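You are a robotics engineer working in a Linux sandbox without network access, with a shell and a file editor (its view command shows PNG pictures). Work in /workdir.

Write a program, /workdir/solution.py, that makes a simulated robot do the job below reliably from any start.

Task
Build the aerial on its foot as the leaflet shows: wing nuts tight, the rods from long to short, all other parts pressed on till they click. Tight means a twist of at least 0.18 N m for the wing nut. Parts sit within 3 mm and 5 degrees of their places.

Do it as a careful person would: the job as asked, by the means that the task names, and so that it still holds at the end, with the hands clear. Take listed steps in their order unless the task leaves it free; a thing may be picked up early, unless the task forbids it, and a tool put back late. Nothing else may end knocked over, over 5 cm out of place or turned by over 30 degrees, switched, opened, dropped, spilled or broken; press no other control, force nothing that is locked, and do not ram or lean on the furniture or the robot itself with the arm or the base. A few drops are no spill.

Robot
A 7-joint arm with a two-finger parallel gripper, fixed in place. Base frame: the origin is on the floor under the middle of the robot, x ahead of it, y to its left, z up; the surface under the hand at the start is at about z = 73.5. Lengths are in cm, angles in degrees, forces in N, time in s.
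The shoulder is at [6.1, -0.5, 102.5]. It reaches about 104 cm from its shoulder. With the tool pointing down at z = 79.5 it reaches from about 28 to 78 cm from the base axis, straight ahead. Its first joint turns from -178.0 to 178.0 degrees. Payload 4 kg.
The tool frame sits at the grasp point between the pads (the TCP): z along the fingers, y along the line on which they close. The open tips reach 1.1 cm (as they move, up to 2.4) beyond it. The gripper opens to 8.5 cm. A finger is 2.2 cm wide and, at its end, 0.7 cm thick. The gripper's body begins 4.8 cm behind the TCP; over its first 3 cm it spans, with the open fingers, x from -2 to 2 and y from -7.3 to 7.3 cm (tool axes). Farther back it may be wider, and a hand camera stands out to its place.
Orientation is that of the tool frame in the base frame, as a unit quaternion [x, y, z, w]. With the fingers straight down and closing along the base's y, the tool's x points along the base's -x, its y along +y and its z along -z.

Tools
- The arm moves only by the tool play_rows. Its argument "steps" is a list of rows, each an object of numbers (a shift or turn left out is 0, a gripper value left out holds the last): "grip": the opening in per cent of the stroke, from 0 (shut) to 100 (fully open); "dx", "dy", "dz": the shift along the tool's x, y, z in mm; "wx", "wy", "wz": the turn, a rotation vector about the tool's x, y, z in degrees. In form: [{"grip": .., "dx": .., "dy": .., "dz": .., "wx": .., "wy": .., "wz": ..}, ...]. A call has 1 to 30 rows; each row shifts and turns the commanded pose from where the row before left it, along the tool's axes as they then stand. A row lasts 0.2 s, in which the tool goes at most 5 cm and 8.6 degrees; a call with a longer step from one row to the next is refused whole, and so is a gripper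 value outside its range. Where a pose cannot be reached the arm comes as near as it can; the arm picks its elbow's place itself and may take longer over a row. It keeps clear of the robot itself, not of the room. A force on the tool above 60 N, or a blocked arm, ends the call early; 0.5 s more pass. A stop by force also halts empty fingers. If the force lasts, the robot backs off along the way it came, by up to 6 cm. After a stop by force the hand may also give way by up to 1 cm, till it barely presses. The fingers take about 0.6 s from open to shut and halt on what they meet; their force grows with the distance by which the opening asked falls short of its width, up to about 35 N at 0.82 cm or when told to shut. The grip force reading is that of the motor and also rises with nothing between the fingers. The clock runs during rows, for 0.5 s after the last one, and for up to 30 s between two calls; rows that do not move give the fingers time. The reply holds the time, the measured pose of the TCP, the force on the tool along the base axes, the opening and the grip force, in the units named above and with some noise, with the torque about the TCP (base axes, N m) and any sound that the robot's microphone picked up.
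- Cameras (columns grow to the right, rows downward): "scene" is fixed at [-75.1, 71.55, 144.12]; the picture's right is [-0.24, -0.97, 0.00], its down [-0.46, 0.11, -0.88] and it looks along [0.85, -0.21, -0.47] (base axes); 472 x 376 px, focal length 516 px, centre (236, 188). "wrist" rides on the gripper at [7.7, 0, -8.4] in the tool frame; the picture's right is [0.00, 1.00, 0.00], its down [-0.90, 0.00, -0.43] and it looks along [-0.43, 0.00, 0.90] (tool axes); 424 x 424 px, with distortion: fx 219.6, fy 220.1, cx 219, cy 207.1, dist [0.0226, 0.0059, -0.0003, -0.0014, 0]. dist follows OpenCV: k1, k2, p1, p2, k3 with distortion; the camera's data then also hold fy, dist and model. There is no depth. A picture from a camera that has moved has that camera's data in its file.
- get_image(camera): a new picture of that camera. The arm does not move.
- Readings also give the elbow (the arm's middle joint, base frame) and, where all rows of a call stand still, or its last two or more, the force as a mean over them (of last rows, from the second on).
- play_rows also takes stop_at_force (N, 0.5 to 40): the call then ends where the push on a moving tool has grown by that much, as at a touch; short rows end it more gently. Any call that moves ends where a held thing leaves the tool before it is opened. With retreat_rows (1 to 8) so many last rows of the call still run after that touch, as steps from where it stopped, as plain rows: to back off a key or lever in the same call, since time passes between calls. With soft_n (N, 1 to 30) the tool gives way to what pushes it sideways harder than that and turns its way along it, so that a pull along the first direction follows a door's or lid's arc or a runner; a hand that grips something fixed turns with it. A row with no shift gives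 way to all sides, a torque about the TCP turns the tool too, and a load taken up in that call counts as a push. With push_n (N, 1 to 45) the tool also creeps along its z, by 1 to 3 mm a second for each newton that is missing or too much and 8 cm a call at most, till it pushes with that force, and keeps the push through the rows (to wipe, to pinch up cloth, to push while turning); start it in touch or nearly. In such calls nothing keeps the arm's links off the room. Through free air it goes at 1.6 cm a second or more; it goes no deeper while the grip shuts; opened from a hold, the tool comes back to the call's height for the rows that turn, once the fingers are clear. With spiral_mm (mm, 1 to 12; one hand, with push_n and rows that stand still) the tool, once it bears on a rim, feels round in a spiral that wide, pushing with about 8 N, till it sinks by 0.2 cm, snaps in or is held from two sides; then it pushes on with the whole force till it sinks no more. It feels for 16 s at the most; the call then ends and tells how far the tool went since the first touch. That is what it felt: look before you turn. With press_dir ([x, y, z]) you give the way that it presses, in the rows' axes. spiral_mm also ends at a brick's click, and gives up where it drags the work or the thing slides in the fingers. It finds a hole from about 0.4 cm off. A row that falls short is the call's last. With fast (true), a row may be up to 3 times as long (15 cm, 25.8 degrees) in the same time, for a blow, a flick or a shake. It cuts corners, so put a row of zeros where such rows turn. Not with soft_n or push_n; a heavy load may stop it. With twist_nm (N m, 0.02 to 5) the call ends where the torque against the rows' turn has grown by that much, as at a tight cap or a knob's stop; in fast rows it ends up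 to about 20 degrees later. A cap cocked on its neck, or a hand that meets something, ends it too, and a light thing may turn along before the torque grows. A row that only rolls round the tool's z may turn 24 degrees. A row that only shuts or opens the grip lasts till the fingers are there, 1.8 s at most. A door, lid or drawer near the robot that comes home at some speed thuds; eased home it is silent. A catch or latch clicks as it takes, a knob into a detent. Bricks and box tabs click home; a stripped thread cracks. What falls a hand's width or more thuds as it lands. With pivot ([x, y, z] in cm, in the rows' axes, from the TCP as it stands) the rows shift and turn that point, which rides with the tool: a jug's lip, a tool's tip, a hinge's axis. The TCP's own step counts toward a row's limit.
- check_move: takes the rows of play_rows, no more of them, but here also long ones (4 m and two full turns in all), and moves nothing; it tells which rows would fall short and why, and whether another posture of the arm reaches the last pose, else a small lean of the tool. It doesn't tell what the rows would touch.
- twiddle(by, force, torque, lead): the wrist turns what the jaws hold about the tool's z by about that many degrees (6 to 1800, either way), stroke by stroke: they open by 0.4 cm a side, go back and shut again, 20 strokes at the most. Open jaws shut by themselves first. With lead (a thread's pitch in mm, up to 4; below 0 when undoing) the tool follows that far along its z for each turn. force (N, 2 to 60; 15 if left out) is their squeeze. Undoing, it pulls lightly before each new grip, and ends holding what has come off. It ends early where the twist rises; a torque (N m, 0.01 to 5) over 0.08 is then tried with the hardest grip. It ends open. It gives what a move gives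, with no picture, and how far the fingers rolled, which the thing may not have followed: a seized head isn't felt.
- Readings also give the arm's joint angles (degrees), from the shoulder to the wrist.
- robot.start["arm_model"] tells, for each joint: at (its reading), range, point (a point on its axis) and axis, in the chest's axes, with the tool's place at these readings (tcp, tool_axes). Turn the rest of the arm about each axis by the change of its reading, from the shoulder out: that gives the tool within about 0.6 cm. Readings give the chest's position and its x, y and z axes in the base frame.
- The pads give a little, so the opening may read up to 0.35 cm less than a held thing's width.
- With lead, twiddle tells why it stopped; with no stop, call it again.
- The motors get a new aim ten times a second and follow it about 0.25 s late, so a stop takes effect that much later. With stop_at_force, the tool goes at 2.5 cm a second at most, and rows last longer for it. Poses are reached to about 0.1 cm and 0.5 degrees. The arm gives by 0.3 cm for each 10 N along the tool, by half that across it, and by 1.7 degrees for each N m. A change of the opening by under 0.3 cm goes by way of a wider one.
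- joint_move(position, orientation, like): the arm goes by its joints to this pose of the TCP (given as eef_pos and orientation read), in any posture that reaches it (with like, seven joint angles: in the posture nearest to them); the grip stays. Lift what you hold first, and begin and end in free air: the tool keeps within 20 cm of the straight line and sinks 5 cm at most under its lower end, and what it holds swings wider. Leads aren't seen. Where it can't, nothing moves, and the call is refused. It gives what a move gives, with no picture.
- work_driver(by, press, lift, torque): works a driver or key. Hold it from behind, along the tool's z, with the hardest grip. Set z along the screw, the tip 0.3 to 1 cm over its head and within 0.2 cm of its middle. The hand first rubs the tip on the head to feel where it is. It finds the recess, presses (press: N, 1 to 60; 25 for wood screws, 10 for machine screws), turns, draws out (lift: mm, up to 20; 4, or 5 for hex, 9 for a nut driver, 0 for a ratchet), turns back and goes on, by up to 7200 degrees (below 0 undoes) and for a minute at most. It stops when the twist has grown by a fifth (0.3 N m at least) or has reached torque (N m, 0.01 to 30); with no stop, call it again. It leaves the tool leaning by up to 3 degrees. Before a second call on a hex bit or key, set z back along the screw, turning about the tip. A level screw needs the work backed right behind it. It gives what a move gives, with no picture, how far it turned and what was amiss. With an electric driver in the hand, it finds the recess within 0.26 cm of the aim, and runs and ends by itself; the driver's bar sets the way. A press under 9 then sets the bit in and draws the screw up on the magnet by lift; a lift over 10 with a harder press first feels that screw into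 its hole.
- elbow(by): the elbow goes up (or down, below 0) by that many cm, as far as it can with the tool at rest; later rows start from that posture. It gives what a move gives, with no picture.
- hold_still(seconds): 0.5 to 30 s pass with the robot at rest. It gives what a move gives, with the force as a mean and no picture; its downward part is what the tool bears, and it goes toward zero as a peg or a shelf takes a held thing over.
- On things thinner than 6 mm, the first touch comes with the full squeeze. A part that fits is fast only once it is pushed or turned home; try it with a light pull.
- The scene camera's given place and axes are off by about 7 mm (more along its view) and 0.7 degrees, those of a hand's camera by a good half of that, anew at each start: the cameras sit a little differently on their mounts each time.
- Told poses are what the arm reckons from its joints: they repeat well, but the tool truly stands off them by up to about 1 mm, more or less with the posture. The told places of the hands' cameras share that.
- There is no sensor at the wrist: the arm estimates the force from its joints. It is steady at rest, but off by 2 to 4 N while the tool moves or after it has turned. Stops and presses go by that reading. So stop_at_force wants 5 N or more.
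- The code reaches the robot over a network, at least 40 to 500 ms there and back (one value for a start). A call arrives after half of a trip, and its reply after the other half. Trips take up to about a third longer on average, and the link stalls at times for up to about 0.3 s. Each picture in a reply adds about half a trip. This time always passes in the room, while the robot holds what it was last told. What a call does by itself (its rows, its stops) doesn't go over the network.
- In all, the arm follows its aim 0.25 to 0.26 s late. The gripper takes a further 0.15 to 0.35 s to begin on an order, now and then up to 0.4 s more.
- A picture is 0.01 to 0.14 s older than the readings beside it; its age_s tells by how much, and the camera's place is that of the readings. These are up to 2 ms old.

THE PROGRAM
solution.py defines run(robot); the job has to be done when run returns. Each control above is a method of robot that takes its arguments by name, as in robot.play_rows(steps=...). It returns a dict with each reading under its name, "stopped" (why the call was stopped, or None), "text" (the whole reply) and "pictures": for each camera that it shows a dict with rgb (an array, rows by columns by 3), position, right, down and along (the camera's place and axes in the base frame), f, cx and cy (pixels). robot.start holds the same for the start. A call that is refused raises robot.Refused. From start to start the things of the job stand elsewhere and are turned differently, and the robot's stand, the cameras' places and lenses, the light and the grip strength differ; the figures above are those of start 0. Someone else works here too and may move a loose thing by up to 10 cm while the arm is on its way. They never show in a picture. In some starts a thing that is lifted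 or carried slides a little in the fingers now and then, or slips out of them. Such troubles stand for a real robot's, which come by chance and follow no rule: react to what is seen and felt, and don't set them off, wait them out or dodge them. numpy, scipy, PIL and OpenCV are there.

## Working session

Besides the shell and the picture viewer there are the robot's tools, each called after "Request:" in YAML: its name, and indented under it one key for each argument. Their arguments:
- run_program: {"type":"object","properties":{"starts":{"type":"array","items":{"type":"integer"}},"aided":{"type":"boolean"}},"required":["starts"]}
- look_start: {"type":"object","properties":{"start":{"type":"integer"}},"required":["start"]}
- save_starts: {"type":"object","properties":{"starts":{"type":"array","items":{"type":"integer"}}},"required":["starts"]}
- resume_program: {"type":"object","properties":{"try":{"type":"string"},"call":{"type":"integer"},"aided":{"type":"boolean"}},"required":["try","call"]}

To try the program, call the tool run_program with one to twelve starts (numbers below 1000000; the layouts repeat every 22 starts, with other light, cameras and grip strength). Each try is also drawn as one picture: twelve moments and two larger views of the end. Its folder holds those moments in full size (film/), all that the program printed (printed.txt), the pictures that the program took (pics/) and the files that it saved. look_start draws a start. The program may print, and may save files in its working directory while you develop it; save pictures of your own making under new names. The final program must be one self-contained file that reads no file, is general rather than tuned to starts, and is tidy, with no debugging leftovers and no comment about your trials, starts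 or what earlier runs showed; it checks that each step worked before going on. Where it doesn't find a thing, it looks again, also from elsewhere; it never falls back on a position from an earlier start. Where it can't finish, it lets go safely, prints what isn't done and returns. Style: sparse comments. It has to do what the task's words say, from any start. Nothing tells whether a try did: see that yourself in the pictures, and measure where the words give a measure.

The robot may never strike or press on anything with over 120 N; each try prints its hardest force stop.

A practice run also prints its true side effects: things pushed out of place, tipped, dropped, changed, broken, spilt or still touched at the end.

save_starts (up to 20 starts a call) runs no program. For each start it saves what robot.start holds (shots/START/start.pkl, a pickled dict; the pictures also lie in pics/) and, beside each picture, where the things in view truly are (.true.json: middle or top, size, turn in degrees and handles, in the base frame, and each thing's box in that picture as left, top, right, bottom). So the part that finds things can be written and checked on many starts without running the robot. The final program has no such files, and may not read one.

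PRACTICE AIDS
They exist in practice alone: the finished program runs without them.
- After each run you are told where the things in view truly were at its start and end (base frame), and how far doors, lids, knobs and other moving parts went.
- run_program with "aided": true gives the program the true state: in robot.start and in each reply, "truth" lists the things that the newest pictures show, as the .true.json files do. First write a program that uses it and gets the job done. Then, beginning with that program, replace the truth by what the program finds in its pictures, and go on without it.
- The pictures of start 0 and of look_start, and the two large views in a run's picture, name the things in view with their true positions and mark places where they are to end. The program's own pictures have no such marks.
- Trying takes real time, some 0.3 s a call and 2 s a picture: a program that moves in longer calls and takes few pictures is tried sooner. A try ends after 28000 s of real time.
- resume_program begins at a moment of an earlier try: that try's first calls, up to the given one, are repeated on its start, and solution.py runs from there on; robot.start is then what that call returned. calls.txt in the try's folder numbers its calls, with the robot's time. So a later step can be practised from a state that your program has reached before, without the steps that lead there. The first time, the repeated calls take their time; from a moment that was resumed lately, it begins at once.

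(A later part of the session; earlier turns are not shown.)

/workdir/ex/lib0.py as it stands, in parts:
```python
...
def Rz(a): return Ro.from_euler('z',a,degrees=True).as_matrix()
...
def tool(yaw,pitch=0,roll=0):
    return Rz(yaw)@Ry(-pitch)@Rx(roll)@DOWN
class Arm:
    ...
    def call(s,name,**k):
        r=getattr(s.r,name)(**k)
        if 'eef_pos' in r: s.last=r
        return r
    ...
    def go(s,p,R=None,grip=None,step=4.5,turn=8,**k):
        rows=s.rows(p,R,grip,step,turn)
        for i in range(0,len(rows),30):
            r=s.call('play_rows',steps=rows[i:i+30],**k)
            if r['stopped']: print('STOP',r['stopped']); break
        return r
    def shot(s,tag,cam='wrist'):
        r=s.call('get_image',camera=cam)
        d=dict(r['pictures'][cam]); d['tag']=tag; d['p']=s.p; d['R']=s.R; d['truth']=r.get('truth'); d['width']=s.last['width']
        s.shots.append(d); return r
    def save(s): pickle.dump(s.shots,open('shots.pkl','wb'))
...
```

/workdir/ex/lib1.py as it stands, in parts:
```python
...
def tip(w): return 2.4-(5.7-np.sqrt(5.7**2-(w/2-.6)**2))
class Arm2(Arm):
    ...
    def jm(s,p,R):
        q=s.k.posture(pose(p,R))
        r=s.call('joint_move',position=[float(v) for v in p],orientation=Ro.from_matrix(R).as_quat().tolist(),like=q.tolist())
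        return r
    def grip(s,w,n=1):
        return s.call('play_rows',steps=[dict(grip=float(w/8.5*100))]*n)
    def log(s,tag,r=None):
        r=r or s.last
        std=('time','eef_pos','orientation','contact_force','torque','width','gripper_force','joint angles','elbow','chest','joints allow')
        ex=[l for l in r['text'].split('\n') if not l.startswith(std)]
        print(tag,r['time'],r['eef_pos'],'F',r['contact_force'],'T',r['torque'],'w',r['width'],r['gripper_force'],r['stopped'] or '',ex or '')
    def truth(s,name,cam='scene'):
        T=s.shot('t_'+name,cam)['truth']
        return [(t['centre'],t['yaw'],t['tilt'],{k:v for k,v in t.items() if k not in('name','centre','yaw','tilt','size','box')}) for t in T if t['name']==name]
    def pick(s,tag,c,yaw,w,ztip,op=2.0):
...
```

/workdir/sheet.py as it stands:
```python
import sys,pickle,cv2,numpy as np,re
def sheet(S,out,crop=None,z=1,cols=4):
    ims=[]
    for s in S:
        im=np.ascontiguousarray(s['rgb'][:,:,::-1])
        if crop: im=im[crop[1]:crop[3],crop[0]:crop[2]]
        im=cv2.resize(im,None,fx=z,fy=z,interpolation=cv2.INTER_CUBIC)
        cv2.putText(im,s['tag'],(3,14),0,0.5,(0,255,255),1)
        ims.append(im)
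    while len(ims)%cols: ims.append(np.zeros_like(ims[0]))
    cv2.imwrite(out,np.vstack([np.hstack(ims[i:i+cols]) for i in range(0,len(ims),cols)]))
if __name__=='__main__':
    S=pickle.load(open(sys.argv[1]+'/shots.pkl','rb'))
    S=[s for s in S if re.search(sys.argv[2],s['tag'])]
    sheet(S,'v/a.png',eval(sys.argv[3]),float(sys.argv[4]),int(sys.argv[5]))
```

```bash
cd /workdir; head -22 runs/006_start0/printed.txt
```

```text
jm 9.2 [21.98, 50.0, 89.98] F [-1.1, -1.6, 4.4] T [0.27, 0.24, 0.22] w 8.53 0.0  
[72.3, 36.6, 0.3, 82.6, -0.3, 60.9, -26.3] [ 72.1  36.5   0.   82.7  -0.   60.8 -26.7] [0.922, 0.387, -0.001, 0.0]
go 10.4 [22.06, 50.06, 80.0] F [-3.3, -2.2, 2.7] T [0.57, -0.12, 0.13] w 8.53 0.0  
grip8.5 11.3 [22.08, 50.02, 80.03] F [-3.1, -1.8, 3.1] T [0.4, -0.06, 0.14] w 8.53 0.1  ['mean force: [-3.27, -1.98, 2.89]']
near 12.3 [22.0, 49.98, 76.25] F [-3.2, -2.6, 3.5] T [0.4, -0.21, 0.09] w 8.53 0.6  
STOP stopped in row 8: the force on the tool changed by as much as was asked; the commanded pose now lies on the row's line, as far along as the tool got
touch 75.68 14.4 [21.99, 49.96, 75.76] F [-1.0, 0.1, -0.6] T [0.07, -0.01, 0.09] w 8.53 0.1 stopped in row 8: the force on the tool changed by as much as was asked; the commanded pose now lies on the row's line, as far along as the tool got ["stopped in row 8: the force on the tool changed by as much as was asked; the commanded pose now lies on the row's line, as far along as the tool got"]
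grip7 16.3 [21.97, 50.06, 80.03] F [-1.0, -0.7, 0.1] T [0.12, -0.13, 0.2] w 7.0 0.0  ['mean force: [-1.03, -1.07, -0.27]']
near 17.4 [22.01, 49.99, 76.73] F [-0.3, -0.6, -1.1] T [0.15, 0.01, 0.07] w 7.04 0.1  
STOP stopped in row 11: the force on the tool changed by as much as was asked; the commanded pose now lies on the row's line, as far along as the tool got
touch 76.21 20.2 [21.96, 49.96, 76.19] F [-0.8, 1.0, 1.5] T [-0.27, 0.01, -0.08] w 7.04 0.1 stopped in row 11: the force on the tool changed by as much as was asked; the commanded pose now lies on the row's line, as far along as the tool got ["stopped in row 11: the force on the tool changed by as much as was asked; the commanded pose now lies on the row's line, as far along as the tool got"]
grip5 22.2 [21.99, 50.05, 79.93] F [0.9, 0.4, 0.5] T [-0.05, 0.16, 0.0] w 5.04 0.1  ['mean force: [0.67, 0.4, 0.36]']
grip3.6 23.6 [21.99, 50.05, 79.94] F [0.7, 0.5, 0.3] T [-0.07, 0.09, 0.02] w 3.64 0.2  ['mean force: [0.92, 0.53, 0.44]']
near 24.7 [22.07, 49.97, 77.41] F [0.0, 1.9, 1.3] T [-0.25, 0.15, -0.07] w 3.64 0.1  
STOP stopped in row 10: the force on the tool changed by as much as was asked; the commanded pose now lies on the row's line, as far along as the tool got
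touch 76.87 27.3 [22.03, 50.0, 76.87] F [-0.1, -0.4, -0.8] T [-0.16, -0.2, 0.16] w 3.64 0.0 stopped in row 10: the force on the tool changed by as much as was asked; the commanded pose now lies on the row's line, as far along as the tool got ["stopped in row 10: the force on the tool changed by as much as was asked; the commanded pose now lies on the row's line, as far along as the tool got"]
grip2 29.4 [22.0, 49.98, 79.95] F [0.0, -0.2, -1.0] T [0.04, -0.12, 0.06] w 2.04 0.0  ['mean force: [0.28, 0.37, -1.7]']
grip0 30.8 [22.0, 49.98, 79.95] F [0.2, -0.3, -1.1] T [0.06, -0.06, 0.08] w 0.0 26.0  ['mean force: [-0.14, -0.08, -1.04]']
near 31.8 [22.02, 50.0, 77.5] F [-0.9, -1.1, -0.4] T [0.05, -0.15, 0.1] w 0.0 25.8  
STOP stopped in row 9: the force on the tool changed by as much as was asked; the commanded pose now lies on the row's line, as far along as the tool got
touch 76.97 34.3 [22.01, 50.0, 76.96] F [2.5, -0.2, 1.6] T [-0.09, 0.25, -0.12] w 0.0 24.7 stopped in row 9: the force on the tool changed by as much as was asked; the commanded pose now lies on the row's line, as far along as the tool got ["stopped in row 9: the force on the tool changed by as much as was asked; the commanded pose now lies on the row's line, as far along as the tool got"]
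saddle down 42.5 [33.77, 44.85, 77.01] F [0.4, 0.0, 2.1] T [0.05, -0.13, 0.1] w 5.64 0.0  
```

```bash
cd /workdir; sed -n 23,40p runs/006_start0/printed.txt | grep -v ^STOP | cut -c1-260; python3 sheet.py runs/006_start0 'saddle_(over|on)|boom_(pre|shut)|plate_over' '(0,0,424,424)' 0.9 5
```

```text
saddle shut 44.2 [33.77, 44.84, 77.05] F [-0.2, 0.5, 1.8] T [-0.09, -0.2, 0.07] w 3.6 35.1  ['mean force: [0.08, 0.46, 1.82]']
saddle up 46.6 [33.67, 44.8, 92.95] F [-0.1, -1.5, 1.1] T [0.03, -0.25, 0.28] w 3.6 34.7  
over 50.7 [45.19, 37.07, 88.44] F [1.3, -2.2, 2.9] T [0.19, 0.09, -0.02] w 3.6 34.9  
in 53.1 [45.11, 37.14, 86.99] F [-2.3, 0.7, -1.2] T [-0.1, -0.3, 0.27] w 3.6 34.9  
down 57.0 [45.14, 37.15, 83.68] F [1.8, -1.3, 2.1] T [0.05, 0.12, -0.15] w 3.6 34.8 stopped in row 14: the force on the tool changed by as much as was asked; the commanded pose now lies on the row's line, as far along as the tool got ["stopped in row 14: the f
push 59.4 [45.17, 37.18, 83.64] F [-1.5, -5.1, 19.4] T [-0.22, 0.38, -0.13] w 3.6 34.9  ['mean force: [-0.96, -4.67, 17.39]']
open 61.1 [45.17, 37.17, 83.65] F [3.2, -0.8, -0.2] T [0.15, 0.23, -0.16] w 5.47 0.1  ['mean force: [3.1, -1.17, 0.18]']
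[([45.2, 37.2, 81.9], -45.0, 0, {'foot_top_z': [81.2, 82.7]})]
boom down 70.0 [34.64, 27.85, 78.39] F [1.6, -1.3, -0.4] T [0.13, 0.04, 0.1] w 3.49 0.0 stopped in row 1: the force on the tool changed by as much as was asked; the commanded pose now lies on the row's line, as far along as the tool got ["stopped in row 1: the
boom shut 71.4 [34.66, 27.82, 78.46] F [3.9, -1.0, 2.2] T [-0.1, 0.22, -0.04] w 0.0 25.1  ['mean force: [2.8, -1.04, 1.28]']
boom up 72.4 [34.6, 27.92, 78.79] F [1.6, 1.6, -0.5] T [-0.29, -0.13, -0.13] w 0.0 28.0 stopped in row 2: the held thing left the tool; the commanded pose is now the measured one ['stopped in row 2: the held thing left the tool; the commanded pose is now the m
over 77.3 [43.76, 38.47, 86.24] F [-0.7, 0.3, -1.9] T [-0.3, -0.16, -0.1] w 0.0 28.0  
in 81.1 [43.75, 38.48, 84.47] F [1.3, -1.1, 1.9] T [0.08, 0.29, 0.16] w 0.0 27.7 stopped in row 14: the force on the tool changed by as much as was asked; the commanded pose now lies on the row's line, as far along as the tool got ["stopped in row 14: the forc
[([35.3, 27.2, 75.3], -45.0, 0, {'foot_top_z': [74.6, 76.1]})]
```

View /workdir/v/a.png

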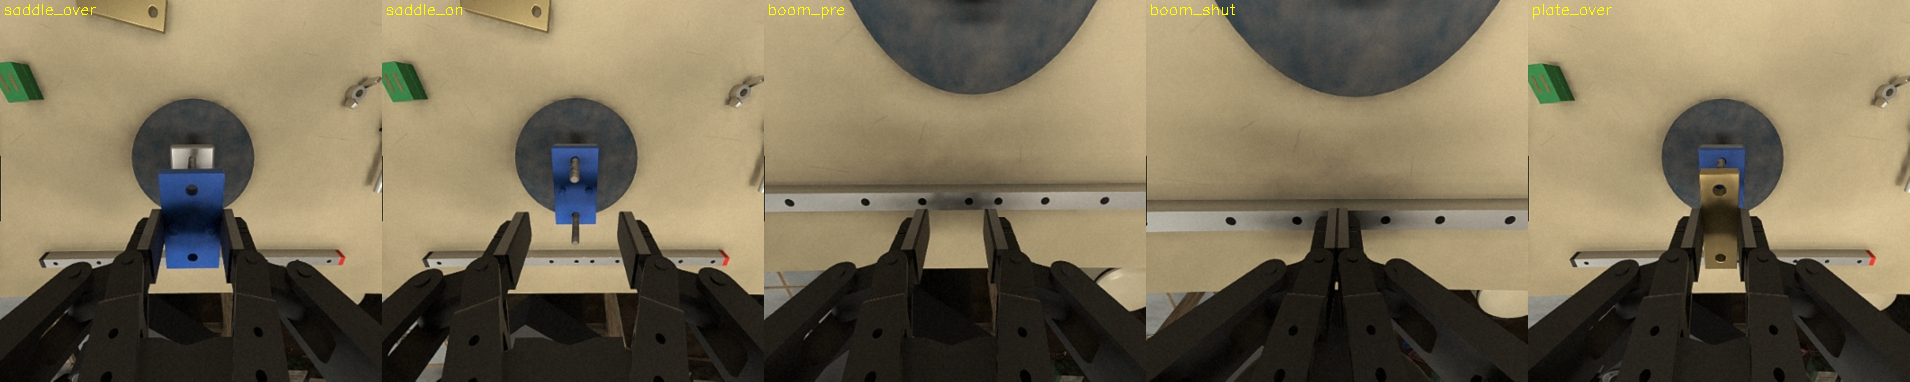

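```bash
cd /workdir; awk '$2>60 && $2<68' runs/006_start0/calls.txt; python3 - <<'E'
s=open('ex/lib1.py').read()
s=s.replace("'chest','joints allow')","'chest','joints allow','stopped')").replace("r['stopped'] or '',ex or '')","(r['stopped'] or '').split('; the commanded')[0].replace('the force on the tool changed by as much as was asked','FORCE'),ex or '')")
open('ex/lib1.py','w').write(s)
s=open('ex/lib0.py').read()
s=s.replace("print('STOP',r['stopped']); break","break")
open('ex/lib0.py','w').write(s)
E
cat > ex/e4.py <<'E'
def run(robot):
    a=Arm2(robot)
    try:
        F=np.array([45.16,37.11,74.6]); u=Rz(-44.6)@[1,0,0]; v=Rz(-44.6)@[0,1,0]; Z=np.array([0,0,1.])
        B=np.array([35.3,27.2,74.6])+u*1.05
        R=tool(135.4)
        a.pick('boom',B-u*2,135.4,1.5,74.8)
        h=.2+tip(1.5)
        P=F-u*2
        a.go(P+Z*18,R); a.go(P+Z*(9+h),R); a.go(P+Z*(9+h),R); a.log('over'); a.shot('boom_over')
        a.go(P+Z*(7+h),R,step=.15,stop_at_force=6); a.log('in'); a.shot('boom_in'); print(a.truth('aerial boom'))
        a.call('play_rows',steps=[{}]*8,push_n=25); a.log('push'); print(a.truth('aerial boom'))
        a.grip(3); a.log('open'); a.go(P+Z*15,R); a.shot('boom_on'); print(a.truth('aerial boom'),a.truth('aerial foot'))
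        R=tool(-134.6)
        a.pick('plate',[50.76,50.78],-56.1,2.2,74.75)
        h=.15+tip(2.2)
        a.jm(F+Z*18,R); a.go(F+Z*(11.4+h),R); a.go(F+Z*(11.4+h),R); a.log('over'); a.shot('plate_over')
        a.go(F+Z*(8.5+h),R,step=.15,stop_at_force=6); a.log('in'); a.shot('plate_in')
        a.call('play_rows',steps=[{}]*8,push_n=25); a.log('push')
        a.grip(4); a.log('open'); a.go(F+Z*15,R); a.shot('plate_on'); print(a.truth('clamp plate'))
        a.pick('nut',[39.2,61.3],2,3.0,75.0)
        h=.4+tip(3); P=F-2.5*v; R=tool(-44.6)
        a.jm(P+Z*18,R); a.go(P+Z*(11.4+h),R); a.go(P+Z*(11.4+h),R); a.log('over'); a.shot('nut_over'); print(a.truth('wing nut','wrist'))
        a.go(P+Z*(9.5+h),R,step=.1,stop_at_force=6); a.log('in'); print(a.truth('wing nut','wrist'), a.last['joint angles'])
        a.call('twiddle',by=360,lead=1.0,torque=.25); a.log('tw'); print(a.truth('wing nut','wrist'), a.last['joint angles'])
        a.call('twiddle',by=720,lead=1.0,torque=.25); a.log('tw'); print(a.truth('wing nut','wrist'), a.last['joint angles'])
    finally: a.save()
E
cat ex/lib0.py ex/lib1.py ex/e4.py > solution.py
```

```text
46 61.1 s play_rows
47 62.2 s play_rows
48 62.3 s get_image
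49 62.5 s get_image
50 63.6 s play_rows
51 65.7 s joint_move
52 66.9 s play_rows
53 67.7 s play_rows
54 67.8 s get_image
```

Request:
resume_program:
  try: "006_start0"
  call: 49
  aided: true

```text
start 0: the program ran to its end; ended at 235 s after 66 calls; force stops 0; side effects: none; picture: runs/007_start0/film.png
truly, at the start (base frame, cm): aerial foot middle [45.2, 37.1, 80.0], turned -45.0 degrees; boom saddle middle [33.8, 44.8, 75.3], turned -45.0 degrees; aerial boom middle [35.3, 27.2, 75.3], turned -45.0 degrees; clamp plate middle [50.8, 50.8, 75.0], turned -146.0 degrees; wing nut middle [39.2, 61.3, 75.5], turned 92.0 degrees; wing nut middle [61.5, 30.9, 75.5], turned -167.0 degrees; reflector rod middle [24.2, 63.9, 75.7], turned -32.0 degrees; dipole loop middle [12.9, 71.4, 74.7], turned 122.0 degrees; balun block middle [39.4, 53.9, 75.6], turned 143.0 degrees; dipole cover middle [32.3, 57.4, 75.3], turned 169.0 degrees; long director rod middle [61.7, 5.6, 75.7], turned -60.0 degrees; long director rod middle [66.1, 20.7, 75.7], turned -45.0 degrees; medium director rod middle [63.2, 25.8, 75.7], turned 138.0 degrees; medium director rod middle [75.3, 20.9, 75.7], turned 141.0 degrees; short director rod middle [75.5, 7.2, 75.7], turned 142.0 degrees; short director rod middle [84.4, 3.9, 74.6], turned 126.0 degrees
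truly, at the end (base frame, cm): aerial foot middle [45.2, 37.1, 80.0], turned -44.0 degrees; boom saddle middle [45.2, 37.1, 81.9], turned -44.0 degrees; aerial boom middle [44.4, 37.9, 82.7], turned -45.0 degrees; clamp plate middle [45.2, 37.2, 83.9], turned 136.0 degrees; wing nut middle [43.4, 35.3, 85.6], turned 47.0 degrees; reflector rod middle [24.2, 63.9, 75.7], turned -33.0 degrees; dipole loop middle [12.9, 71.4, 74.7], turned 122.0 degrees; balun block middle [39.4, 53.9, 75.6], turned 143.0 degrees; dipole cover middle [32.3, 57.4, 75.3], turned 169.0 degrees; long director rod middle [61.7, 5.6, 75.7], turned -60.0 degrees; long director rod middle [66.1, 20.7, 75.7], turned -45.0 degrees; medium director rod middle [63.2, 25.8, 75.7], turned 138.0 degrees; medium director rod middle [75.3, 20.9, 75.7], turned 141.0 degrees; short director rod middle [75.5, 7.2, 75.7], turned 142.0 degrees; short director rod middle [84.4, 3.9, 74.6], turned 126.0 degrees; beige work board middle [42.7, 34.6, 74.0], turned -45.0 degrees
[([44.4, 37.8, 82.7], -45.0, 0, {'foot_top_z': [82.0, 83.5]})]
push 85.7 [43.74, 38.61, 84.47] F [-3.1, -4.1, 22.7] T [-0.28, 0.0, -0.02] w 1.48 34.5  ['mean force: [-4.63, -4.2, 21.02]']
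[([44.5, 37.9, 82.7], -45.0, 1, {'foot_top_z': [81.7, 83.8]})]
open 87.9 [43.7, 38.58, 84.49] F [-1.4, 0.5, 0.0] T [-0.13, -0.24, 0.12] w 3.04 0.1  ['mean force: [-1.5, 0.78, 0.06]']
[([44.4, 37.9, 82.7], -45.0, 0, {'foot_top_z': [82.0, 83.5]})] [([45.2, 37.1, 80.0], -45.0, 0, {'foot_top_z': [74.6, 85.5]})]
plate down 105.3 [50.74, 50.71, 77.06] F [0.3, 0.8, 0.9] T [-0.18, 0.17, -0.1] w 4.24 0.1  
plate shut 106.7 [50.74, 50.72, 77.1] F [-1.1, 2.2, 1.9] T [-0.37, -0.1, -0.05] w 2.2 34.8  ['mean force: [-0.66, 1.78, 1.7]']
plate up 108.5 [50.74, 50.8, 92.98] F [-0.7, 1.7, 1.1] T [-0.36, -0.06, -0.18] w 2.2 34.5  
over 114.9 [45.19, 37.08, 88.59] F [-0.6, -1.3, -0.9] T [0.1, 0.17, 0.1] w 2.2 34.7  
in 119.6 [45.19, 37.11, 86.01] F [0.3, -1.1, 2.6] T [-0.02, 0.2, -0.1] w 2.2 34.3 stopped in row 19: FORCE 
push 122.0 [45.22, 37.15, 85.98] F [-3.1, -4.7, 23.4] T [-0.37, 0.14, -0.1] w 2.2 34.8  ['mean force: [-2.87, -4.36, 20.99]']
open 123.8 [45.18, 37.1, 85.9] F [1.0, 2.6, 2.0] T [-0.48, 0.16, -0.03] w 4.0 0.1  ['mean force: [0.83, 1.91, 2.81]']
[([45.2, 37.2, 83.9], 135.0, 0, {'foot_top_z': [83.5, 84.4]})]
nut down 137.2 [39.22, 61.31, 77.33] F [1.5, -0.8, 2.4] T [0.22, 0.25, 0.11] w 5.0 0.1  
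nut shut 138.9 [39.21, 61.37, 77.39] F [1.4, -1.1, 1.7] T [-0.16, 0.22, 0.0] w 2.95 34.8  ['mean force: [1.08, -0.97, 1.34]']
nut up 141.3 [39.24, 61.29, 92.88] F [1.3, -2.3, 1.0] T [0.35, 0.3, 0.12] w 2.95 34.6  
over 147.7 [43.4, 35.4, 88.71] F [0.6, -1.2, 0.8] T [0.04, 0.14, 0.03] w 2.95 34.6  
[([43.4, 35.3, 86.8], 45.0, 0, {'foot_top_z': [85.9, 87.7]})]
in 151.3 [43.39, 35.4, 87.82] F [1.5, 1.3, 2.2] T [-0.2, 0.27, 0.04] w 2.95 34.8 stopped in row 13: FORCE 
[([43.4, 35.3, 85.9], 45.0, 0, {'foot_top_z': [85.0, 86.8]})] [43.2, 37.1, -0.2, 86.4, 0.3, 56.8, 91.6]
tw 173.8 [43.42, 35.31, 87.66] F [-0.3, -1.9, 1.3] T [0.27, 0.26, 0.02] w 4.4 0.0  ['mean force: [-0.06, -1.88, 1.44]', 'fingers rolled: 360.0', 'strokes: 3']
[([43.4, 35.3, 85.8], 46.0, 0, {'foot_top_z': [84.9, 86.7]})] [60.9, 38.9, 29.6, 87.7, -21.4, 59.0, -70.0]
tw 234.4 [43.39, 35.32, 87.56] F [-0.7, -2.8, 2.0] T [0.49, 0.11, 0.14] w 4.4 0.0  ['mean force: [-0.55, -2.8, 2.0]', 'fingers rolled: 720.0', 'strokes: 6']
[([43.4, 35.3, 85.6], 47.0, 0, {'foot_top_z': [84.7, 86.5]})] [54.0, 36.9, 17.5, 88.6, -12.8, 55.5, -77.4]
```

```bash
cd /workdir; ls runs; head -18 runs/007*/printed.txt | cut -c1-250
```

```text
003_start13
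004_start0
005_start0
006_start0
007_start0
boom down 73.2 [34.63, 27.86, 77.12] F [-2.6, 0.1, -0.3] T [0.11, -0.53, -0.13] w 3.49 0.2  
boom shut 74.4 [34.61, 27.88, 77.13] F [0.6, -1.5, -0.2] T [0.14, -0.16, 0.14] w 1.48 34.9  ['mean force: [-0.83, -0.98, 0.11]']
boom up 76.1 [34.57, 27.79, 93.0] F [-1.2, -2.2, -2.4] T [0.28, -0.25, -0.12] w 1.48 34.5  
over 79.7 [43.7, 38.5, 86.08] F [-0.3, 0.0, -0.7] T [0.1, -0.23, -0.11] w 1.48 34.8  
in 83.1 [43.7, 38.51, 84.5] F [-0.5, 0.2, 1.2] T [-0.23, -0.05, -0.03] w 1.48 34.7  
[([44.4, 37.8, 82.7], -45.0, 0, {'foot_top_z': [82.0, 83.5]})]
push 85.7 [43.74, 38.61, 84.47] F [-3.1, -4.1, 22.7] T [-0.28, 0.0, -0.02] w 1.48 34.5  ['mean force: [-4.63, -4.2, 21.02]']
[([44.5, 37.9, 82.7], -45.0, 1, {'foot_top_z': [81.7, 83.8]})]
open 87.9 [43.7, 38.58, 84.49] F [-1.4, 0.5, 0.0] T [-0.13, -0.24, 0.12] w 3.04 0.1  ['mean force: [-1.5, 0.78, 0.06]']
[([44.4, 37.9, 82.7], -45.0, 0, {'foot_top_z': [82.0, 83.5]})] [([45.2, 37.1, 80.0], -45.0, 0, {'foot_top_z': [74.6, 85.5]})]
plate down 105.3 [50.74, 50.71, 77.06] F [0.3, 0.8, 0.9] T [-0.18, 0.17, -0.1] w 4.24 0.1  
plate shut 106.7 [50.74, 50.72, 77.1] F [-1.1, 2.2, 1.9] T [-0.37, -0.1, -0.05] w 2.2 34.8  ['mean force: [-0.66, 1.78, 1.7]']
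plate up 108.5 [50.74, 50.8, 92.98] F [-0.7, 1.7, 1.1] T [-0.36, -0.06, -0.18] w 2.2 34.5  
over 114.9 [45.19, 37.08, 88.59] F [-0.6, -1.3, -0.9] T [0.1, 0.17, 0.1] w 2.2 34.7  
in 119.6 [45.19, 37.11, 86.01] F [0.3, -1.1, 2.6] T [-0.02, 0.2, -0.1] w 2.2 34.3 stopped in row 19: FORCE 
push 122.0 [45.22, 37.15, 85.98] F [-3.1, -4.7, 23.4] T [-0.37, 0.14, -0.1] w 2.2 34.8  ['mean force: [-2.87, -4.36, 20.99]']
open 123.8 [45.18, 37.1, 85.9] F [1.0, 2.6, 2.0] T [-0.48, 0.16, -0.03] w 4.0 0.1  ['mean force: [0.83, 1.91, 2.81]']
[([45.2, 37.2, 83.9], 135.0, 0, {'foot_top_z': [83.5, 84.4]})]
```

```bash
cd /workdir; tail -8 runs/007_start0/calls.txt; cat > ex/e5.py <<'E'
def run(robot):
    a=Arm2(robot)
    try:
        F=np.array([45.16,37.11,74.6]); u=Rz(-44.6)@[1,0,0]; v=Rz(-44.6)@[0,1,0]; Z=np.array([0,0,1.])
        def yaw(): return round(np.degrees(np.arctan2(-a.R[1,0],-a.R[0,0])),1)
        for i in range(16):
            r=a.call('play_rows',steps=[dict(grip=2.6/.085)]+[dict(wz=22.5,dz=.0625)]*8,twist_nm=.15); a.log('turn %d %s'%(i,yaw()))
            if r['stopped']: break
            r=a.call('play_rows',steps=[dict(grip=3.8/.085)]+[dict(wz=-22.5)]*8)
            if i%3==0: a.log('back %s %s'%(yaw(),r['joint angles']))
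        print(a.truth('wing nut','wrist'))
        a.call('hold_still',seconds=.5); a.log('hold %s'%yaw())
        a.grip(0); a.log('hard')
        for i in range(3):
            r=a.call('play_rows',steps=[dict(wz=2.)]*15,twist_nm=.15); a.log('tight %d %s'%(i,yaw())); print(a.truth('wing nut','wrist'))
        a.grip(3.8); a.log('open'); print(a.truth('wing nut','wrist'),a.truth('aerial foot'))
    finally: a.save()
E
cat ex/lib0.py ex/lib1.py ex/e5.py > solution.py
```

```text
108 147.8 s get_image
109 148.0 s get_image
110 151.3 s play_rows
111 151.4 s get_image
112 173.8 s twiddle
113 173.9 s get_image
114 234.4 s twiddle
115 234.5 s get_image
```

Request:
resume_program:
  try: "007_start0"
  call: 113
  aided: true

```text
start 0: the program ran to its end; ended at 197 s after 15 calls; force stops 0; side effects: none; picture: runs/008_start0/film.png
truly, at the start (base frame, cm): aerial foot middle [45.2, 37.1, 80.0], turned -45.0 degrees; boom saddle middle [33.8, 44.8, 75.3], turned -45.0 degrees; aerial boom middle [35.3, 27.2, 75.3], turned -45.0 degrees; clamp plate middle [50.8, 50.8, 75.0], turned -146.0 degrees; wing nut middle [39.2, 61.3, 75.5], turned 92.0 degrees; wing nut middle [61.5, 30.9, 75.5], turned -167.0 degrees; reflector rod middle [24.2, 63.9, 75.7], turned -32.0 degrees; dipole loop middle [12.9, 71.4, 74.7], turned 122.0 degrees; balun block middle [39.4, 53.9, 75.6], turned 143.0 degrees; dipole cover middle [32.3, 57.4, 75.3], turned 169.0 degrees; long director rod middle [61.7, 5.6, 75.7], turned -60.0 degrees; long director rod middle [66.1, 20.7, 75.7], turned -45.0 degrees; medium director rod middle [63.2, 25.8, 75.7], turned 138.0 degrees; medium director rod middle [75.3, 20.9, 75.7], turned 141.0 degrees; short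 director rod middle [75.5, 7.2, 75.7], turned 142.0 degrees; short director rod middle [84.4, 3.9, 74.6], turned 126.0 degrees
truly, at the end (base frame, cm): aerial foot middle [45.2, 37.1, 80.0], turned -45.0 degrees; boom saddle middle [45.2, 37.2, 81.9], turned -45.0 degrees; aerial boom middle [44.5, 37.9, 82.7], turned -45.0 degrees; clamp plate middle [45.2, 37.2, 83.9], turned 135.0 degrees; wing nut middle [43.4, 35.3, 85.7], turned -159.0 degrees; wing nut middle [61.5, 30.9, 75.5], turned -167.0 degrees; reflector rod middle [24.2, 63.9, 75.7], turned -33.0 degrees; dipole loop middle [12.9, 71.4, 74.7], turned 122.0 degrees; balun block middle [39.4, 53.9, 75.6], turned 143.0 degrees; dipole cover middle [32.3, 57.4, 75.3], turned 169.0 degrees; long director rod middle [61.7, 5.6, 75.7], turned -60.0 degrees; long director rod middle [66.1, 20.7, 75.7], turned -45.0 degrees; medium director rod middle [63.2, 25.8, 75.7], turned 138.0 degrees; short director rod middle [75.5, 7.2, 75.7], turned 142.0 degrees; short director rod middle [84.4, 3.9, 74.6], turned 126.0 degrees; beige work board middle [42.7, 34.6, 74.0], turned -45.0 degrees
turn 0 -6.7 177.8 [43.46, 35.3, 87.63] F [3.5, 1.0, 0.6] T [-0.29, -0.01, -0.01] w 2.95 9.4  ['out of reach, approached as far as the arm can: row 8 (row 8: joint 6, 7 at its end (1 is at the shoulder); short by 0.0 cm and 15.0 degrees)']
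back 173.1 [42.3, 37.2, -1.7, 86.8, 1.3, 56.1, -51.2] 182.0 [43.37, 35.35, 87.46] F [0.3, 0.6, 2.1] T [-0.01, 0.22, -0.07] w 3.77 0.0  
turn 1 155.9 183.7 [43.38, 35.36, 87.47] F [1.5, -1.4, -1.8] T [0.06, -0.01, 0.12] w 2.95 9.8 stopped in row 3: the torque grew by the amount asked 
[([43.4, 35.3, 85.7], -113.0, 0, {'foot_top_z': [84.8, 86.6]})]
hold 155.9 185.0 [43.38, 35.36, 87.47] F [0.1, -1.0, -2.0] T [0.08, -0.12, 0.07] w 2.95 10.3  ['mean force: [0.24, -0.95, -2.06]']
hard 186.6 [43.38, 35.36, 87.48] F [-0.1, -1.1, -2.1] T [0.05, -0.13, 0.09] w 2.95 33.4  ['mean force: [-0.02, -1.05, -2.09]']
tight 0 142.0 189.2 [43.38, 35.37, 87.47] F [-0.2, 2.6, 1.5] T [-0.34, -0.22, 0.11] w 2.95 32.8 stopped in row 9: the torque grew by the amount asked 
[([43.4, 35.3, 85.7], -127.0, 0, {'foot_top_z': [84.8, 86.6]})]
tight 1 112.3 193.8 [43.4, 35.38, 87.46] F [1.7, -2.9, -0.8] T [0.46, 0.17, -0.23] w 2.95 32.6  
[([43.4, 35.3, 85.7], -157.0, 0, {'foot_top_z': [84.8, 86.6]}), ([61.5, 30.9, 75.5], -167.0, 0, {'foot_top_z': [74.6, 76.4]})]
tight 2 109.7 195.2 [43.4, 35.38, 87.46] F [-0.7, 1.5, -0.3] T [-0.26, 0.09, -0.02] w 2.95 32.9 stopped in row 3: the torque grew by the amount asked 
[([43.4, 35.3, 85.7], -159.0, 0, {'foot_top_z': [84.8, 86.6]}), ([61.5, 30.9, 75.5], -167.0, 0, {'foot_top_z': [74.6, 76.4]})]
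open 196.9 [43.41, 35.38, 87.46] F [-0.5, 1.2, -0.1] T [-0.24, 0.06, -0.07] w 3.79 0.0  ['mean force: [-0.69, 1.26, -0.16]']
[([43.4, 35.3, 85.7], -159.0, 0, {'foot_top_z': [84.8, 86.6]}), ([61.5, 30.9, 75.5], -167.0, 0, {'foot_top_z': [74.6, 76.4]})] [([45.2, 37.1, 80.0], -45.0, 0, {'foot_top_z': [74.6, 85.5]})]
```

```bash
cd /workdir; head -8 runs/008*/printed.txt | cut -c1-250
```

```text
turn 0 -6.7 177.8 [43.46, 35.3, 87.63] F [3.5, 1.0, 0.6] T [-0.29, -0.01, -0.01] w 2.95 9.4  ['out of reach, approached as far as the arm can: row 8 (row 8: joint 6, 7 at its end (1 is at the shoulder); short by 0.0 cm and 15.0 degrees)']
back 173.1 [42.3, 37.2, -1.7, 86.8, 1.3, 56.1, -51.2] 182.0 [43.37, 35.35, 87.46] F [0.3, 0.6, 2.1] T [-0.01, 0.22, -0.07] w 3.77 0.0  
turn 1 155.9 183.7 [43.38, 35.36, 87.47] F [1.5, -1.4, -1.8] T [0.06, -0.01, 0.12] w 2.95 9.8 stopped in row 3: the torque grew by the amount asked 
[([43.4, 35.3, 85.7], -113.0, 0, {'foot_top_z': [84.8, 86.6]})]
hold 155.9 185.0 [43.38, 35.36, 87.47] F [0.1, -1.0, -2.0] T [0.08, -0.12, 0.07] w 2.95 10.3  ['mean force: [0.24, -0.95, -2.06]']
hard 186.6 [43.38, 35.36, 87.48] F [-0.1, -1.1, -2.1] T [0.05, -0.13, 0.09] w 2.95 33.4  ['mean force: [-0.02, -1.05, -2.09]']
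tight 0 142.0 189.2 [43.38, 35.37, 87.47] F [-0.2, 2.6, 1.5] T [-0.34, -0.22, 0.11] w 2.95 32.8 stopped in row 9: the torque grew by the amount asked 
[([43.4, 35.3, 85.7], -127.0, 0, {'foot_top_z': [84.8, 86.6]})]
```

```bash
cd /workdir; cat > ex/e5.py <<'E'
def run(robot):
    a=Arm2(robot)
    try:
        def yaw(): return round(np.degrees(np.arctan2(-a.R[1,0],-a.R[0,0])),1)
        def nut(): 
            T=a.shot('n')['truth']; return [(t['name'][:6],t['yaw'],t['tilt'],t['foot_top_z'][0]) for t in T if t['centre'][2]>79 and t['name'] in('wing nut','aerial foot','clamp plate')]
        r=a.call('play_rows',steps=[dict(wz=-22.5)]*8)
        for i in range(8):
            r=a.call('play_rows',steps=[dict(grip=2.6/.085)]+[dict(wz=22.5,dz=.0625)]*8,twist_nm=.6); a.log('turn %d %s'%(i,yaw()))
            if r['stopped']: break
            r=a.call('play_rows',steps=[dict(grip=3.8/.085)]+[dict(wz=-22.5)]*8)
            if i%4==3: a.log('back %s %s'%(yaw(),r['joint angles']))
        print(nut())
        a.call('twiddle',by=720,lead=1.0,torque=.3); a.log('tw %s'%yaw()); print(nut(),a.last['joint angles'])
    finally: a.save()
E
cat ex/lib0.py ex/lib1.py ex/e5.py > solution.py
```

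```text
(no output)
```

Request:
resume_program:
  try: "007_start0"
  call: 113
  aided: true

```text
start 0: the program ran to its end; ended at 241 s after 9 calls; force stops 0; side effects: none; picture: runs/009_start0/film.png
truly, at the start (base frame, cm): aerial foot middle [45.2, 37.1, 80.0], turned -45.0 degrees; boom saddle middle [33.8, 44.8, 75.3], turned -45.0 degrees; aerial boom middle [35.3, 27.2, 75.3], turned -45.0 degrees; clamp plate middle [50.8, 50.8, 75.0], turned -146.0 degrees; wing nut middle [39.2, 61.3, 75.5], turned 92.0 degrees; wing nut middle [61.5, 30.9, 75.5], turned -167.0 degrees; reflector rod middle [24.2, 63.9, 75.7], turned -32.0 degrees; dipole loop middle [12.9, 71.4, 74.7], turned 122.0 degrees; balun block middle [39.4, 53.9, 75.6], turned 143.0 degrees; dipole cover middle [32.3, 57.4, 75.3], turned 169.0 degrees; long director rod middle [61.7, 5.6, 75.7], turned -60.0 degrees; long director rod middle [66.1, 20.7, 75.7], turned -45.0 degrees; medium director rod middle [63.2, 25.8, 75.7], turned 138.0 degrees; medium director rod middle [75.3, 20.9, 75.7], turned 141.0 degrees; short director rod middle [75.5, 7.2, 75.7], turned 142.0 degrees; short director rod middle [84.4, 3.9, 74.6], turned 126.0 degrees
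truly, at the end (base frame, cm): aerial foot middle [45.1, 37.1, 80.0], turned -45.0 degrees; boom saddle middle [45.2, 37.1, 81.9], turned -45.0 degrees; aerial boom middle [44.5, 37.9, 82.7], turned -45.0 degrees; clamp plate middle [45.2, 37.1, 83.9], turned 135.0 degrees; wing nut middle [43.4, 35.3, 85.6], turned -121.0 degrees; wing nut middle [61.5, 30.9, 75.5], turned -167.0 degrees; reflector rod middle [24.2, 63.9, 75.7], turned -33.0 degrees; dipole loop middle [12.9, 71.4, 74.7], turned 122.0 degrees; balun block middle [39.4, 53.9, 75.6], turned 143.0 degrees; dipole cover middle [32.3, 57.4, 75.3], turned 169.0 degrees; long director rod middle [61.7, 5.6, 75.7], turned -60.0 degrees; long director rod middle [66.1, 20.7, 75.7], turned -45.0 degrees; medium director rod middle [63.2, 25.8, 75.7], turned 138.0 degrees; medium director rod middle [75.3, 20.9, 75.7], turned 141.0 degrees; short director rod middle [75.5, 7.2, 75.7], turned 142.0 degrees; short director rod middle [84.4, 3.9, 74.6], turned 126.0 degrees
turn 0 135.3 178.6 [43.4, 35.33, 87.5] F [0.9, -0.3, 0.5] T [-0.01, -0.43, -0.25] w 3.0 8.4  
turn 1 135.6 185.3 [43.35, 35.38, 87.47] F [-2.7, -2.0, 1.4] T [0.27, -0.31, 0.0] w 2.95 9.8  
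turn 2 -98.2 190.9 [43.19, 35.32, 87.23] F [0.4, -2.8, -0.5] T [-0.09, 0.08, 0.01] w 2.56 0.5 stopped in row 5: the held thing left the tool 
[('aerial', -45.0, 0, 74.6), ('clamp ', 135.0, 0, 83.5), ('wing n', 42.0, 0, 84.8)]
tw 81.2 240.5 [43.42, 35.39, 87.08] F [0.4, -1.5, 0.9] T [0.09, -0.05, -0.12] w 2.04 0.1  ['mean force: [0.35, -1.4, 1.18]', 'fingers rolled: 720.0', 'strokes: 5']
[('aerial', -45.0, 0, 74.6), ('clamp ', 135.0, 0, 83.5), ('wing n', -121.0, 0, 84.7)] [58.9, 38.9, 26.6, 88.0, -20.1, 57.7, -125.4]
```

```bash
cd /workdir; tail -3 runs/009*/calls.txt
```

```text
120 191.0 s get_image
121 240.5 s twiddle
122 240.6 s get_image
```

```bash
cd /workdir; cat > ex/e5.py <<'E'
def run(robot):
    a=Arm2(robot)
    try:
        def yaw(): return round(np.degrees(np.arctan2(-a.R[1,0],-a.R[0,0])),1)
        def nut(): 
            T=a.shot('n')['truth']; return [(t['name'][:6],t['yaw'],t['tilt'],t['foot_top_z'][0]) for t in T if t['centre'][2]>79 and t['name'] in('wing nut','aerial foot','clamp plate')]
        r=a.call('play_rows',steps=[dict(wz=-22.5)]*8)
        for i in range(8):
            w=a.grip(2.5)['width']
            r=a.call('play_rows',steps=[dict(wz=22.5,dz=.0625)]*8,twist_nm=.6); a.log('turn %d %s %s'%(i,w,yaw()))
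            if r['stopped']: break
            a.grip(3.8)
            r=a.call('play_rows',steps=[dict(wz=-22.5)]*8)
            if i%4==3: a.log('back %s %s'%(yaw(),r['joint angles']))
        print(nut())
        a.call('twiddle',by=540,lead=1.0,torque=.3); a.log('tw %s'%yaw()); print(nut(),a.last['joint angles'])
        y=[n[1] for n in nut() if n[0]=='wing n'][0]
        a.grip(4.2)
        y=(y+90-(-135))%180-135-45+45
        a.go(a.p,tool(y if y<-20 else y-180)); a.grip(0); a.log('grip %s %s'%(yaw(),a.last['joint angles']))
        for i in range(12):
            a.call('play_rows',steps=[dict(wz=2.)]*2); a.log('more %s'%yaw())
            if i%3==2: print(nut())
    finally: a.save()
E
cat ex/lib0.py ex/lib1.py ex/e5.py > solution.py
```

```text
(no output)
```

Request:
resume_program:
  try: "007_start0"
  call: 113
  aided: true

```text
start 0: the program ran to its end; ended at 299 s after 56 calls; force stops 0; side effects: ae nut0 is still touched; picture: runs/010_start0/film.png
truly, at the start (base frame, cm): aerial foot middle [45.2, 37.1, 80.0], turned -45.0 degrees; boom saddle middle [33.8, 44.8, 75.3], turned -45.0 degrees; aerial boom middle [35.3, 27.2, 75.3], turned -45.0 degrees; clamp plate middle [50.8, 50.8, 75.0], turned -146.0 degrees; wing nut middle [39.2, 61.3, 75.5], turned 92.0 degrees; wing nut middle [61.5, 30.9, 75.5], turned -167.0 degrees; reflector rod middle [24.2, 63.9, 75.7], turned -32.0 degrees; dipole loop middle [12.9, 71.4, 74.7], turned 122.0 degrees; balun block middle [39.4, 53.9, 75.6], turned 143.0 degrees; dipole cover middle [32.3, 57.4, 75.3], turned 169.0 degrees; long director rod middle [61.7, 5.6, 75.7], turned -60.0 degrees; long director rod middle [66.1, 20.7, 75.7], turned -45.0 degrees; medium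 director rod middle [63.2, 25.8, 75.7], turned 138.0 degrees; medium director rod middle [75.3, 20.9, 75.7], turned 141.0 degrees; short director rod middle [75.5, 7.2, 75.7], turned 142.0 degrees; short director rod middle [84.4, 3.9, 74.6], turned 126.0 degrees
truly, at the end (base frame, cm): aerial foot middle [44.3, 35.8, 80.0], turned -59.0 degrees; boom saddle middle [44.3, 35.8, 81.9], turned -60.0 degrees; aerial boom middle [43.8, 36.7, 82.7], turned -62.0 degrees; clamp plate middle [44.3, 35.8, 84.0], turned 120.0 degrees; wing nut middle [42.1, 34.5, 85.2], turned -169.0 degrees; wing nut middle [61.5, 30.9, 75.5], turned -167.0 degrees; reflector rod middle [24.2, 63.9, 75.7], turned -33.0 degrees; dipole loop middle [12.9, 71.4, 74.7], turned 122.0 degrees; balun block middle [39.4, 53.9, 75.6], turned 143.0 degrees; dipole cover middle [32.3, 57.4, 75.3], turned 169.0 degrees; long director rod middle [61.7, 5.6, 75.7], turned -60.0 degrees; medium director rod middle [63.2, 25.8, 75.7], turned 138.0 degrees; short director rod middle [75.5, 7.2, 75.7], turned 142.0 degrees; short director rod middle [84.4, 3.9, 74.6], turned 126.0 degrees; beige work board middle [42.7, 34.6, 74.0], turned -45.0 degrees; aerial leaflet middle [68.3, 58.7, 86.8], turned -49.0 degrees
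-0.6] T [0.3, -0.22, 0.11] w 3.0 13.6  
turn 5 3.0 135.1 219.3 [43.37, 35.31, 87.17] F [2.1, -1.1, 2.5] T [0.05, -0.02, -0.27] w 3.0 13.2  
turn 6 3.0 135.3 227.3 [43.4, 35.29, 87.09] F [1.4, -0.5, 3.4] T [0.08, -0.11, 0.13] w 3.0 13.2  
turn 7 3.0 135.4 236.3 [43.36, 35.35, 87.02] F [0.9, 1.3, 0.7] T [-0.27, 0.34, -0.2] w 2.95 13.0  
back -44.4 [10.3, 55.4, -65.8, 86.0, 51.8, 72.5, 52.9] 241.0 [43.32, 35.35, 86.98] F [0.5, 0.7, -1.1] T [-0.15, 0.2, -0.11] w 3.84 0.1  
[('aerial', -45.0, 0, 74.6), ('clamp ', 135.0, 0, 83.5), ('wing n', 58.0, 0, 84.5)]
tw 135.8 277.1 [43.37, 35.32, 86.93] F [-1.4, 0.5, 0.9] T [-0.32, -0.03, 0.0] w 4.28 0.0  ['mean force: [-1.41, 0.4, 0.75]', 'fingers rolled: 540.0', 'strokes: 4']
[('aerial', -45.0, 0, 74.6), ('clamp ', 135.0, 3, 83.3), ('wing n', -121.0, 0, 84.3)] [47.5, 37.5, 7.7, 87.5, -6.5, 55.5, -81.9]
grip -7.2 [78.7, 87.2, 117.3, 89.3, -87.5, 117.3, -175.3] 285.5 [43.35, 35.29, 86.9] F [2.2, 5.0, 0.6] T [-0.62, 0.25, -0.13] w 2.84 35.2  ['mean force: [1.59, 4.17, 0.4]']
more -7.5 286.6 [43.26, 35.26, 86.93] F [2.2, 7.1, -1.8] T [-0.29, 0.24, -0.25] w 1.32 35.2  
more -7.5 287.6 [43.25, 35.25, 86.93] F [4.8, 9.3, -2.0] T [-0.11, 0.16, -0.17] w 1.32 34.6  
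more -7.7 288.6 [43.22, 35.22, 86.94] F [6.7, 11.3, -2.4] T [-0.18, -0.09, -0.2] w 1.32 35.0  
[('aerial', -45.0, 0, 74.6), ('clamp ', 136.0, 4, 83.3), ('wing n', -167.0, 0, 84.3)]
more -7.6 289.8 [43.18, 35.19, 86.95] F [6.6, 11.1, -2.0] T [-0.21, -0.18, -0.15] w 1.32 34.1  
more -7.7 290.8 [43.07, 35.1, 87.01] F [9.0, 11.7, -2.4] T [-0.29, 0.01, -0.1] w 1.32 34.4  
more -7.9 291.9 [42.96, 35.02, 87.02] F [10.8, 9.1, -1.7] T [-0.27, -0.07, -0.08] w 1.32 35.5  
[('aerial', -45.0, 1, 74.6), ('clamp ', 135.0, 5, 83.4), ('wing n', -167.0, 1, 84.4)]
more -8.1 293.1 [42.69, 34.64, 86.96] F [6.6, 0.5, -3.0] T [-0.54, 0.19, 0.06] w 1.32 34.5  
more -8.3 294.1 [42.67, 34.64, 86.96] F [9.6, 2.2, -2.5] T [-0.48, 0.17, -0.01] w 1.32 34.9  
more -8.6 295.1 [42.37, 34.59, 86.99] F [5.6, 0.3, -4.0] T [-0.57, -0.07, 0.02] w 1.32 34.6  
[('aerial', -57.0, 0, 74.6), ('clamp ', 122.0, 4, 83.3), ('wing n', -169.0, 0, 84.3)]
more -8.6 296.3 [42.32, 34.58, 86.97] F [7.5, 1.0, -4.3] T [-0.57, -0.03, -0.16] w 1.32 34.9  
more -8.6 297.3 [42.06, 34.52, 86.98] F [6.7, 0.8, -6.8] T [-0.56, 0.19, -0.15] w 1.32 35.0  
more -8.6 298.3 [42.05, 34.51, 86.98] F [7.9, 3.5, -7.3] T [-0.52, 0.14, -0.23] w 1.32 34.7  
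[('aerial', -59.0, 0, 74.6), ('clamp ', 120.0, 4, 83.3), ('wing n', -169.0, 0, 84.3)]
```

```bash
cd /workdir; grep -A2 twiddle runs/010*/calls.txt
```

```text
112 173.8 s twiddle
113 171.3 s get_image
114 175.2 s play_rows
--
148 277.1 s twiddle
149 277.2 s get_image
150 277.4 s get_image
```

```bash
cd /workdir; head -6 runs/010*/printed.txt | cut -c1-200; sed -n 113,147p runs/010*/calls.txt | awk '{printf "%s:%s ",$1,$2}'; python3 sheet.py runs/010_start0 '^n' '(100,110,330,340)' 1.5 7;  python3 sheet.py runs/007_start0 'nut_(shut|over)|boom_(over|on)|plate_on' '(60,60,370,370)' 1.2 5
```

```text
turn 0 2.95 135.6 179.2 [43.44, 35.29, 87.53] F [3.5, 1.0, -1.5] T [-0.3, 0.29, 0.02] w 2.95 13.3  
turn 1 2.95 135.5 187.4 [43.43, 35.29, 87.45] F [0.9, -1.8, 0.4] T [0.26, -0.11, 0.25] w 2.95 14.0  
turn 2 2.95 135.6 195.3 [43.4, 35.31, 87.4] F [-0.1, -0.4, 1.2] T [0.06, -0.22, -0.33] w 2.95 13.7  
turn 3 2.95 135.3 203.3 [43.37, 35.31, 87.33] F [0.3, -3.0, 1.4] T [0.25, -0.33, 0.32] w 3.0 13.3  
back -44.4 [10.1, 55.3, -66.1, 85.8, 51.8, 72.9, 53.2] 207.3 [43.46, 35.28, 87.34] F [-1.6, -0.1, -0.4] T [0.05, -0.29, 0.16] w 3.84 0.1  
turn 4 3.0 135.5 211.3 [43.38, 35.32, 87.24] F [0.6, -2.6, -0.6] T [0.3, -0.22, 0.11] w 3.0 13.6  
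113:171.3 114:175.2 115:176.5 116:179.2 117:180.4 118:183.2 119:184.6 120:187.4 121:188.6 122:191.3 123:192.6 124:195.3 125:196.5 126:199.4 127:200.6 128:203.3 129:204.6 130:207.3 131:208.5 132:211.3 133:212.7 134:215.6 135:216.6 136:219.3 137:220.6 138:223.3 139:224.5 140:227.3 141:228.8 142:231.6 143:232.8 144:236.3 145:237.5 146:241.0 147:241.1 
```

View /workdir/v/a.png

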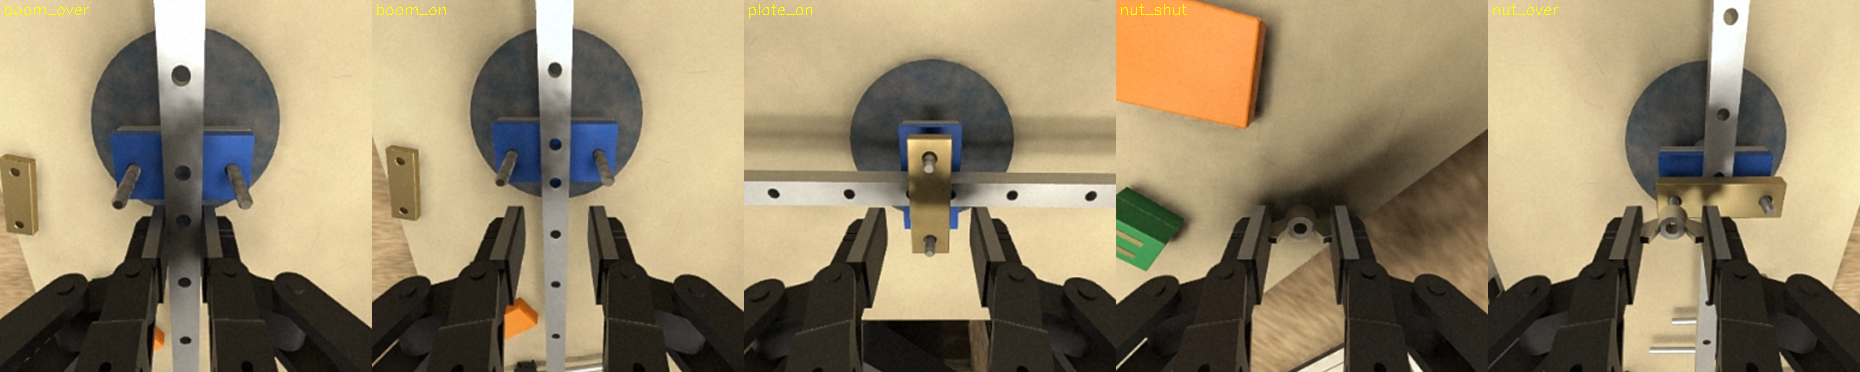

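```bash
cd /workdir; cat > ex/e6.py <<'E'
def run(robot):
    a=Arm2(robot)
    try:
        F=np.array([45.16,37.11,74.6]); u=Rz(-44.6)@[1,0,0]; v=Rz(-44.6)@[0,1,0]; Z=np.array([0,0,1.])
        def yaw(): return round(np.degrees(np.arctan2(-a.R[1,0],-a.R[0,0])),1)
        def nut(): 
            T=a.shot('n')['truth']; return [(t['name'][:6],t['yaw'],t['tilt'],t['foot_top_z'][0]) for t in T if t['centre'][2]>79 and t['name'] in('wing nut','aerial foot','clamp plate')]
        a.call('twiddle',by=1800,lead=1.0,torque=.3); a.log('tw %s'%yaw()); print(nut(),a.last['joint angles'])
        a.pick('nut',[61.5,30.9],-77,3.0,75.0)
        h=.4+tip(3); P=F+2.5*v; R=tool(-44.6)
        a.jm(P+Z*18,R); a.go(P+Z*(11.4+h),R); a.go(P+Z*(11.4+h),R); a.log('over'); a.shot('nut_over')
        a.go(P+Z*(9.5+h),R,step=.1,stop_at_force=6); a.log('in'); print(nut(), a.last['joint angles'])
        a.call('twiddle',by=1800,lead=1.0,torque=.3); a.log('tw %s'%yaw()); print(nut(),a.last['joint angles'])
        a.call('twiddle',by=1080,lead=1.0,torque=.3); a.log('tw %s'%yaw()); print(nut(),a.last['joint angles'])
    finally: a.save()
E
cat ex/lib0.py ex/lib1.py ex/e6.py > solution.py
```

```text
(no output)
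```

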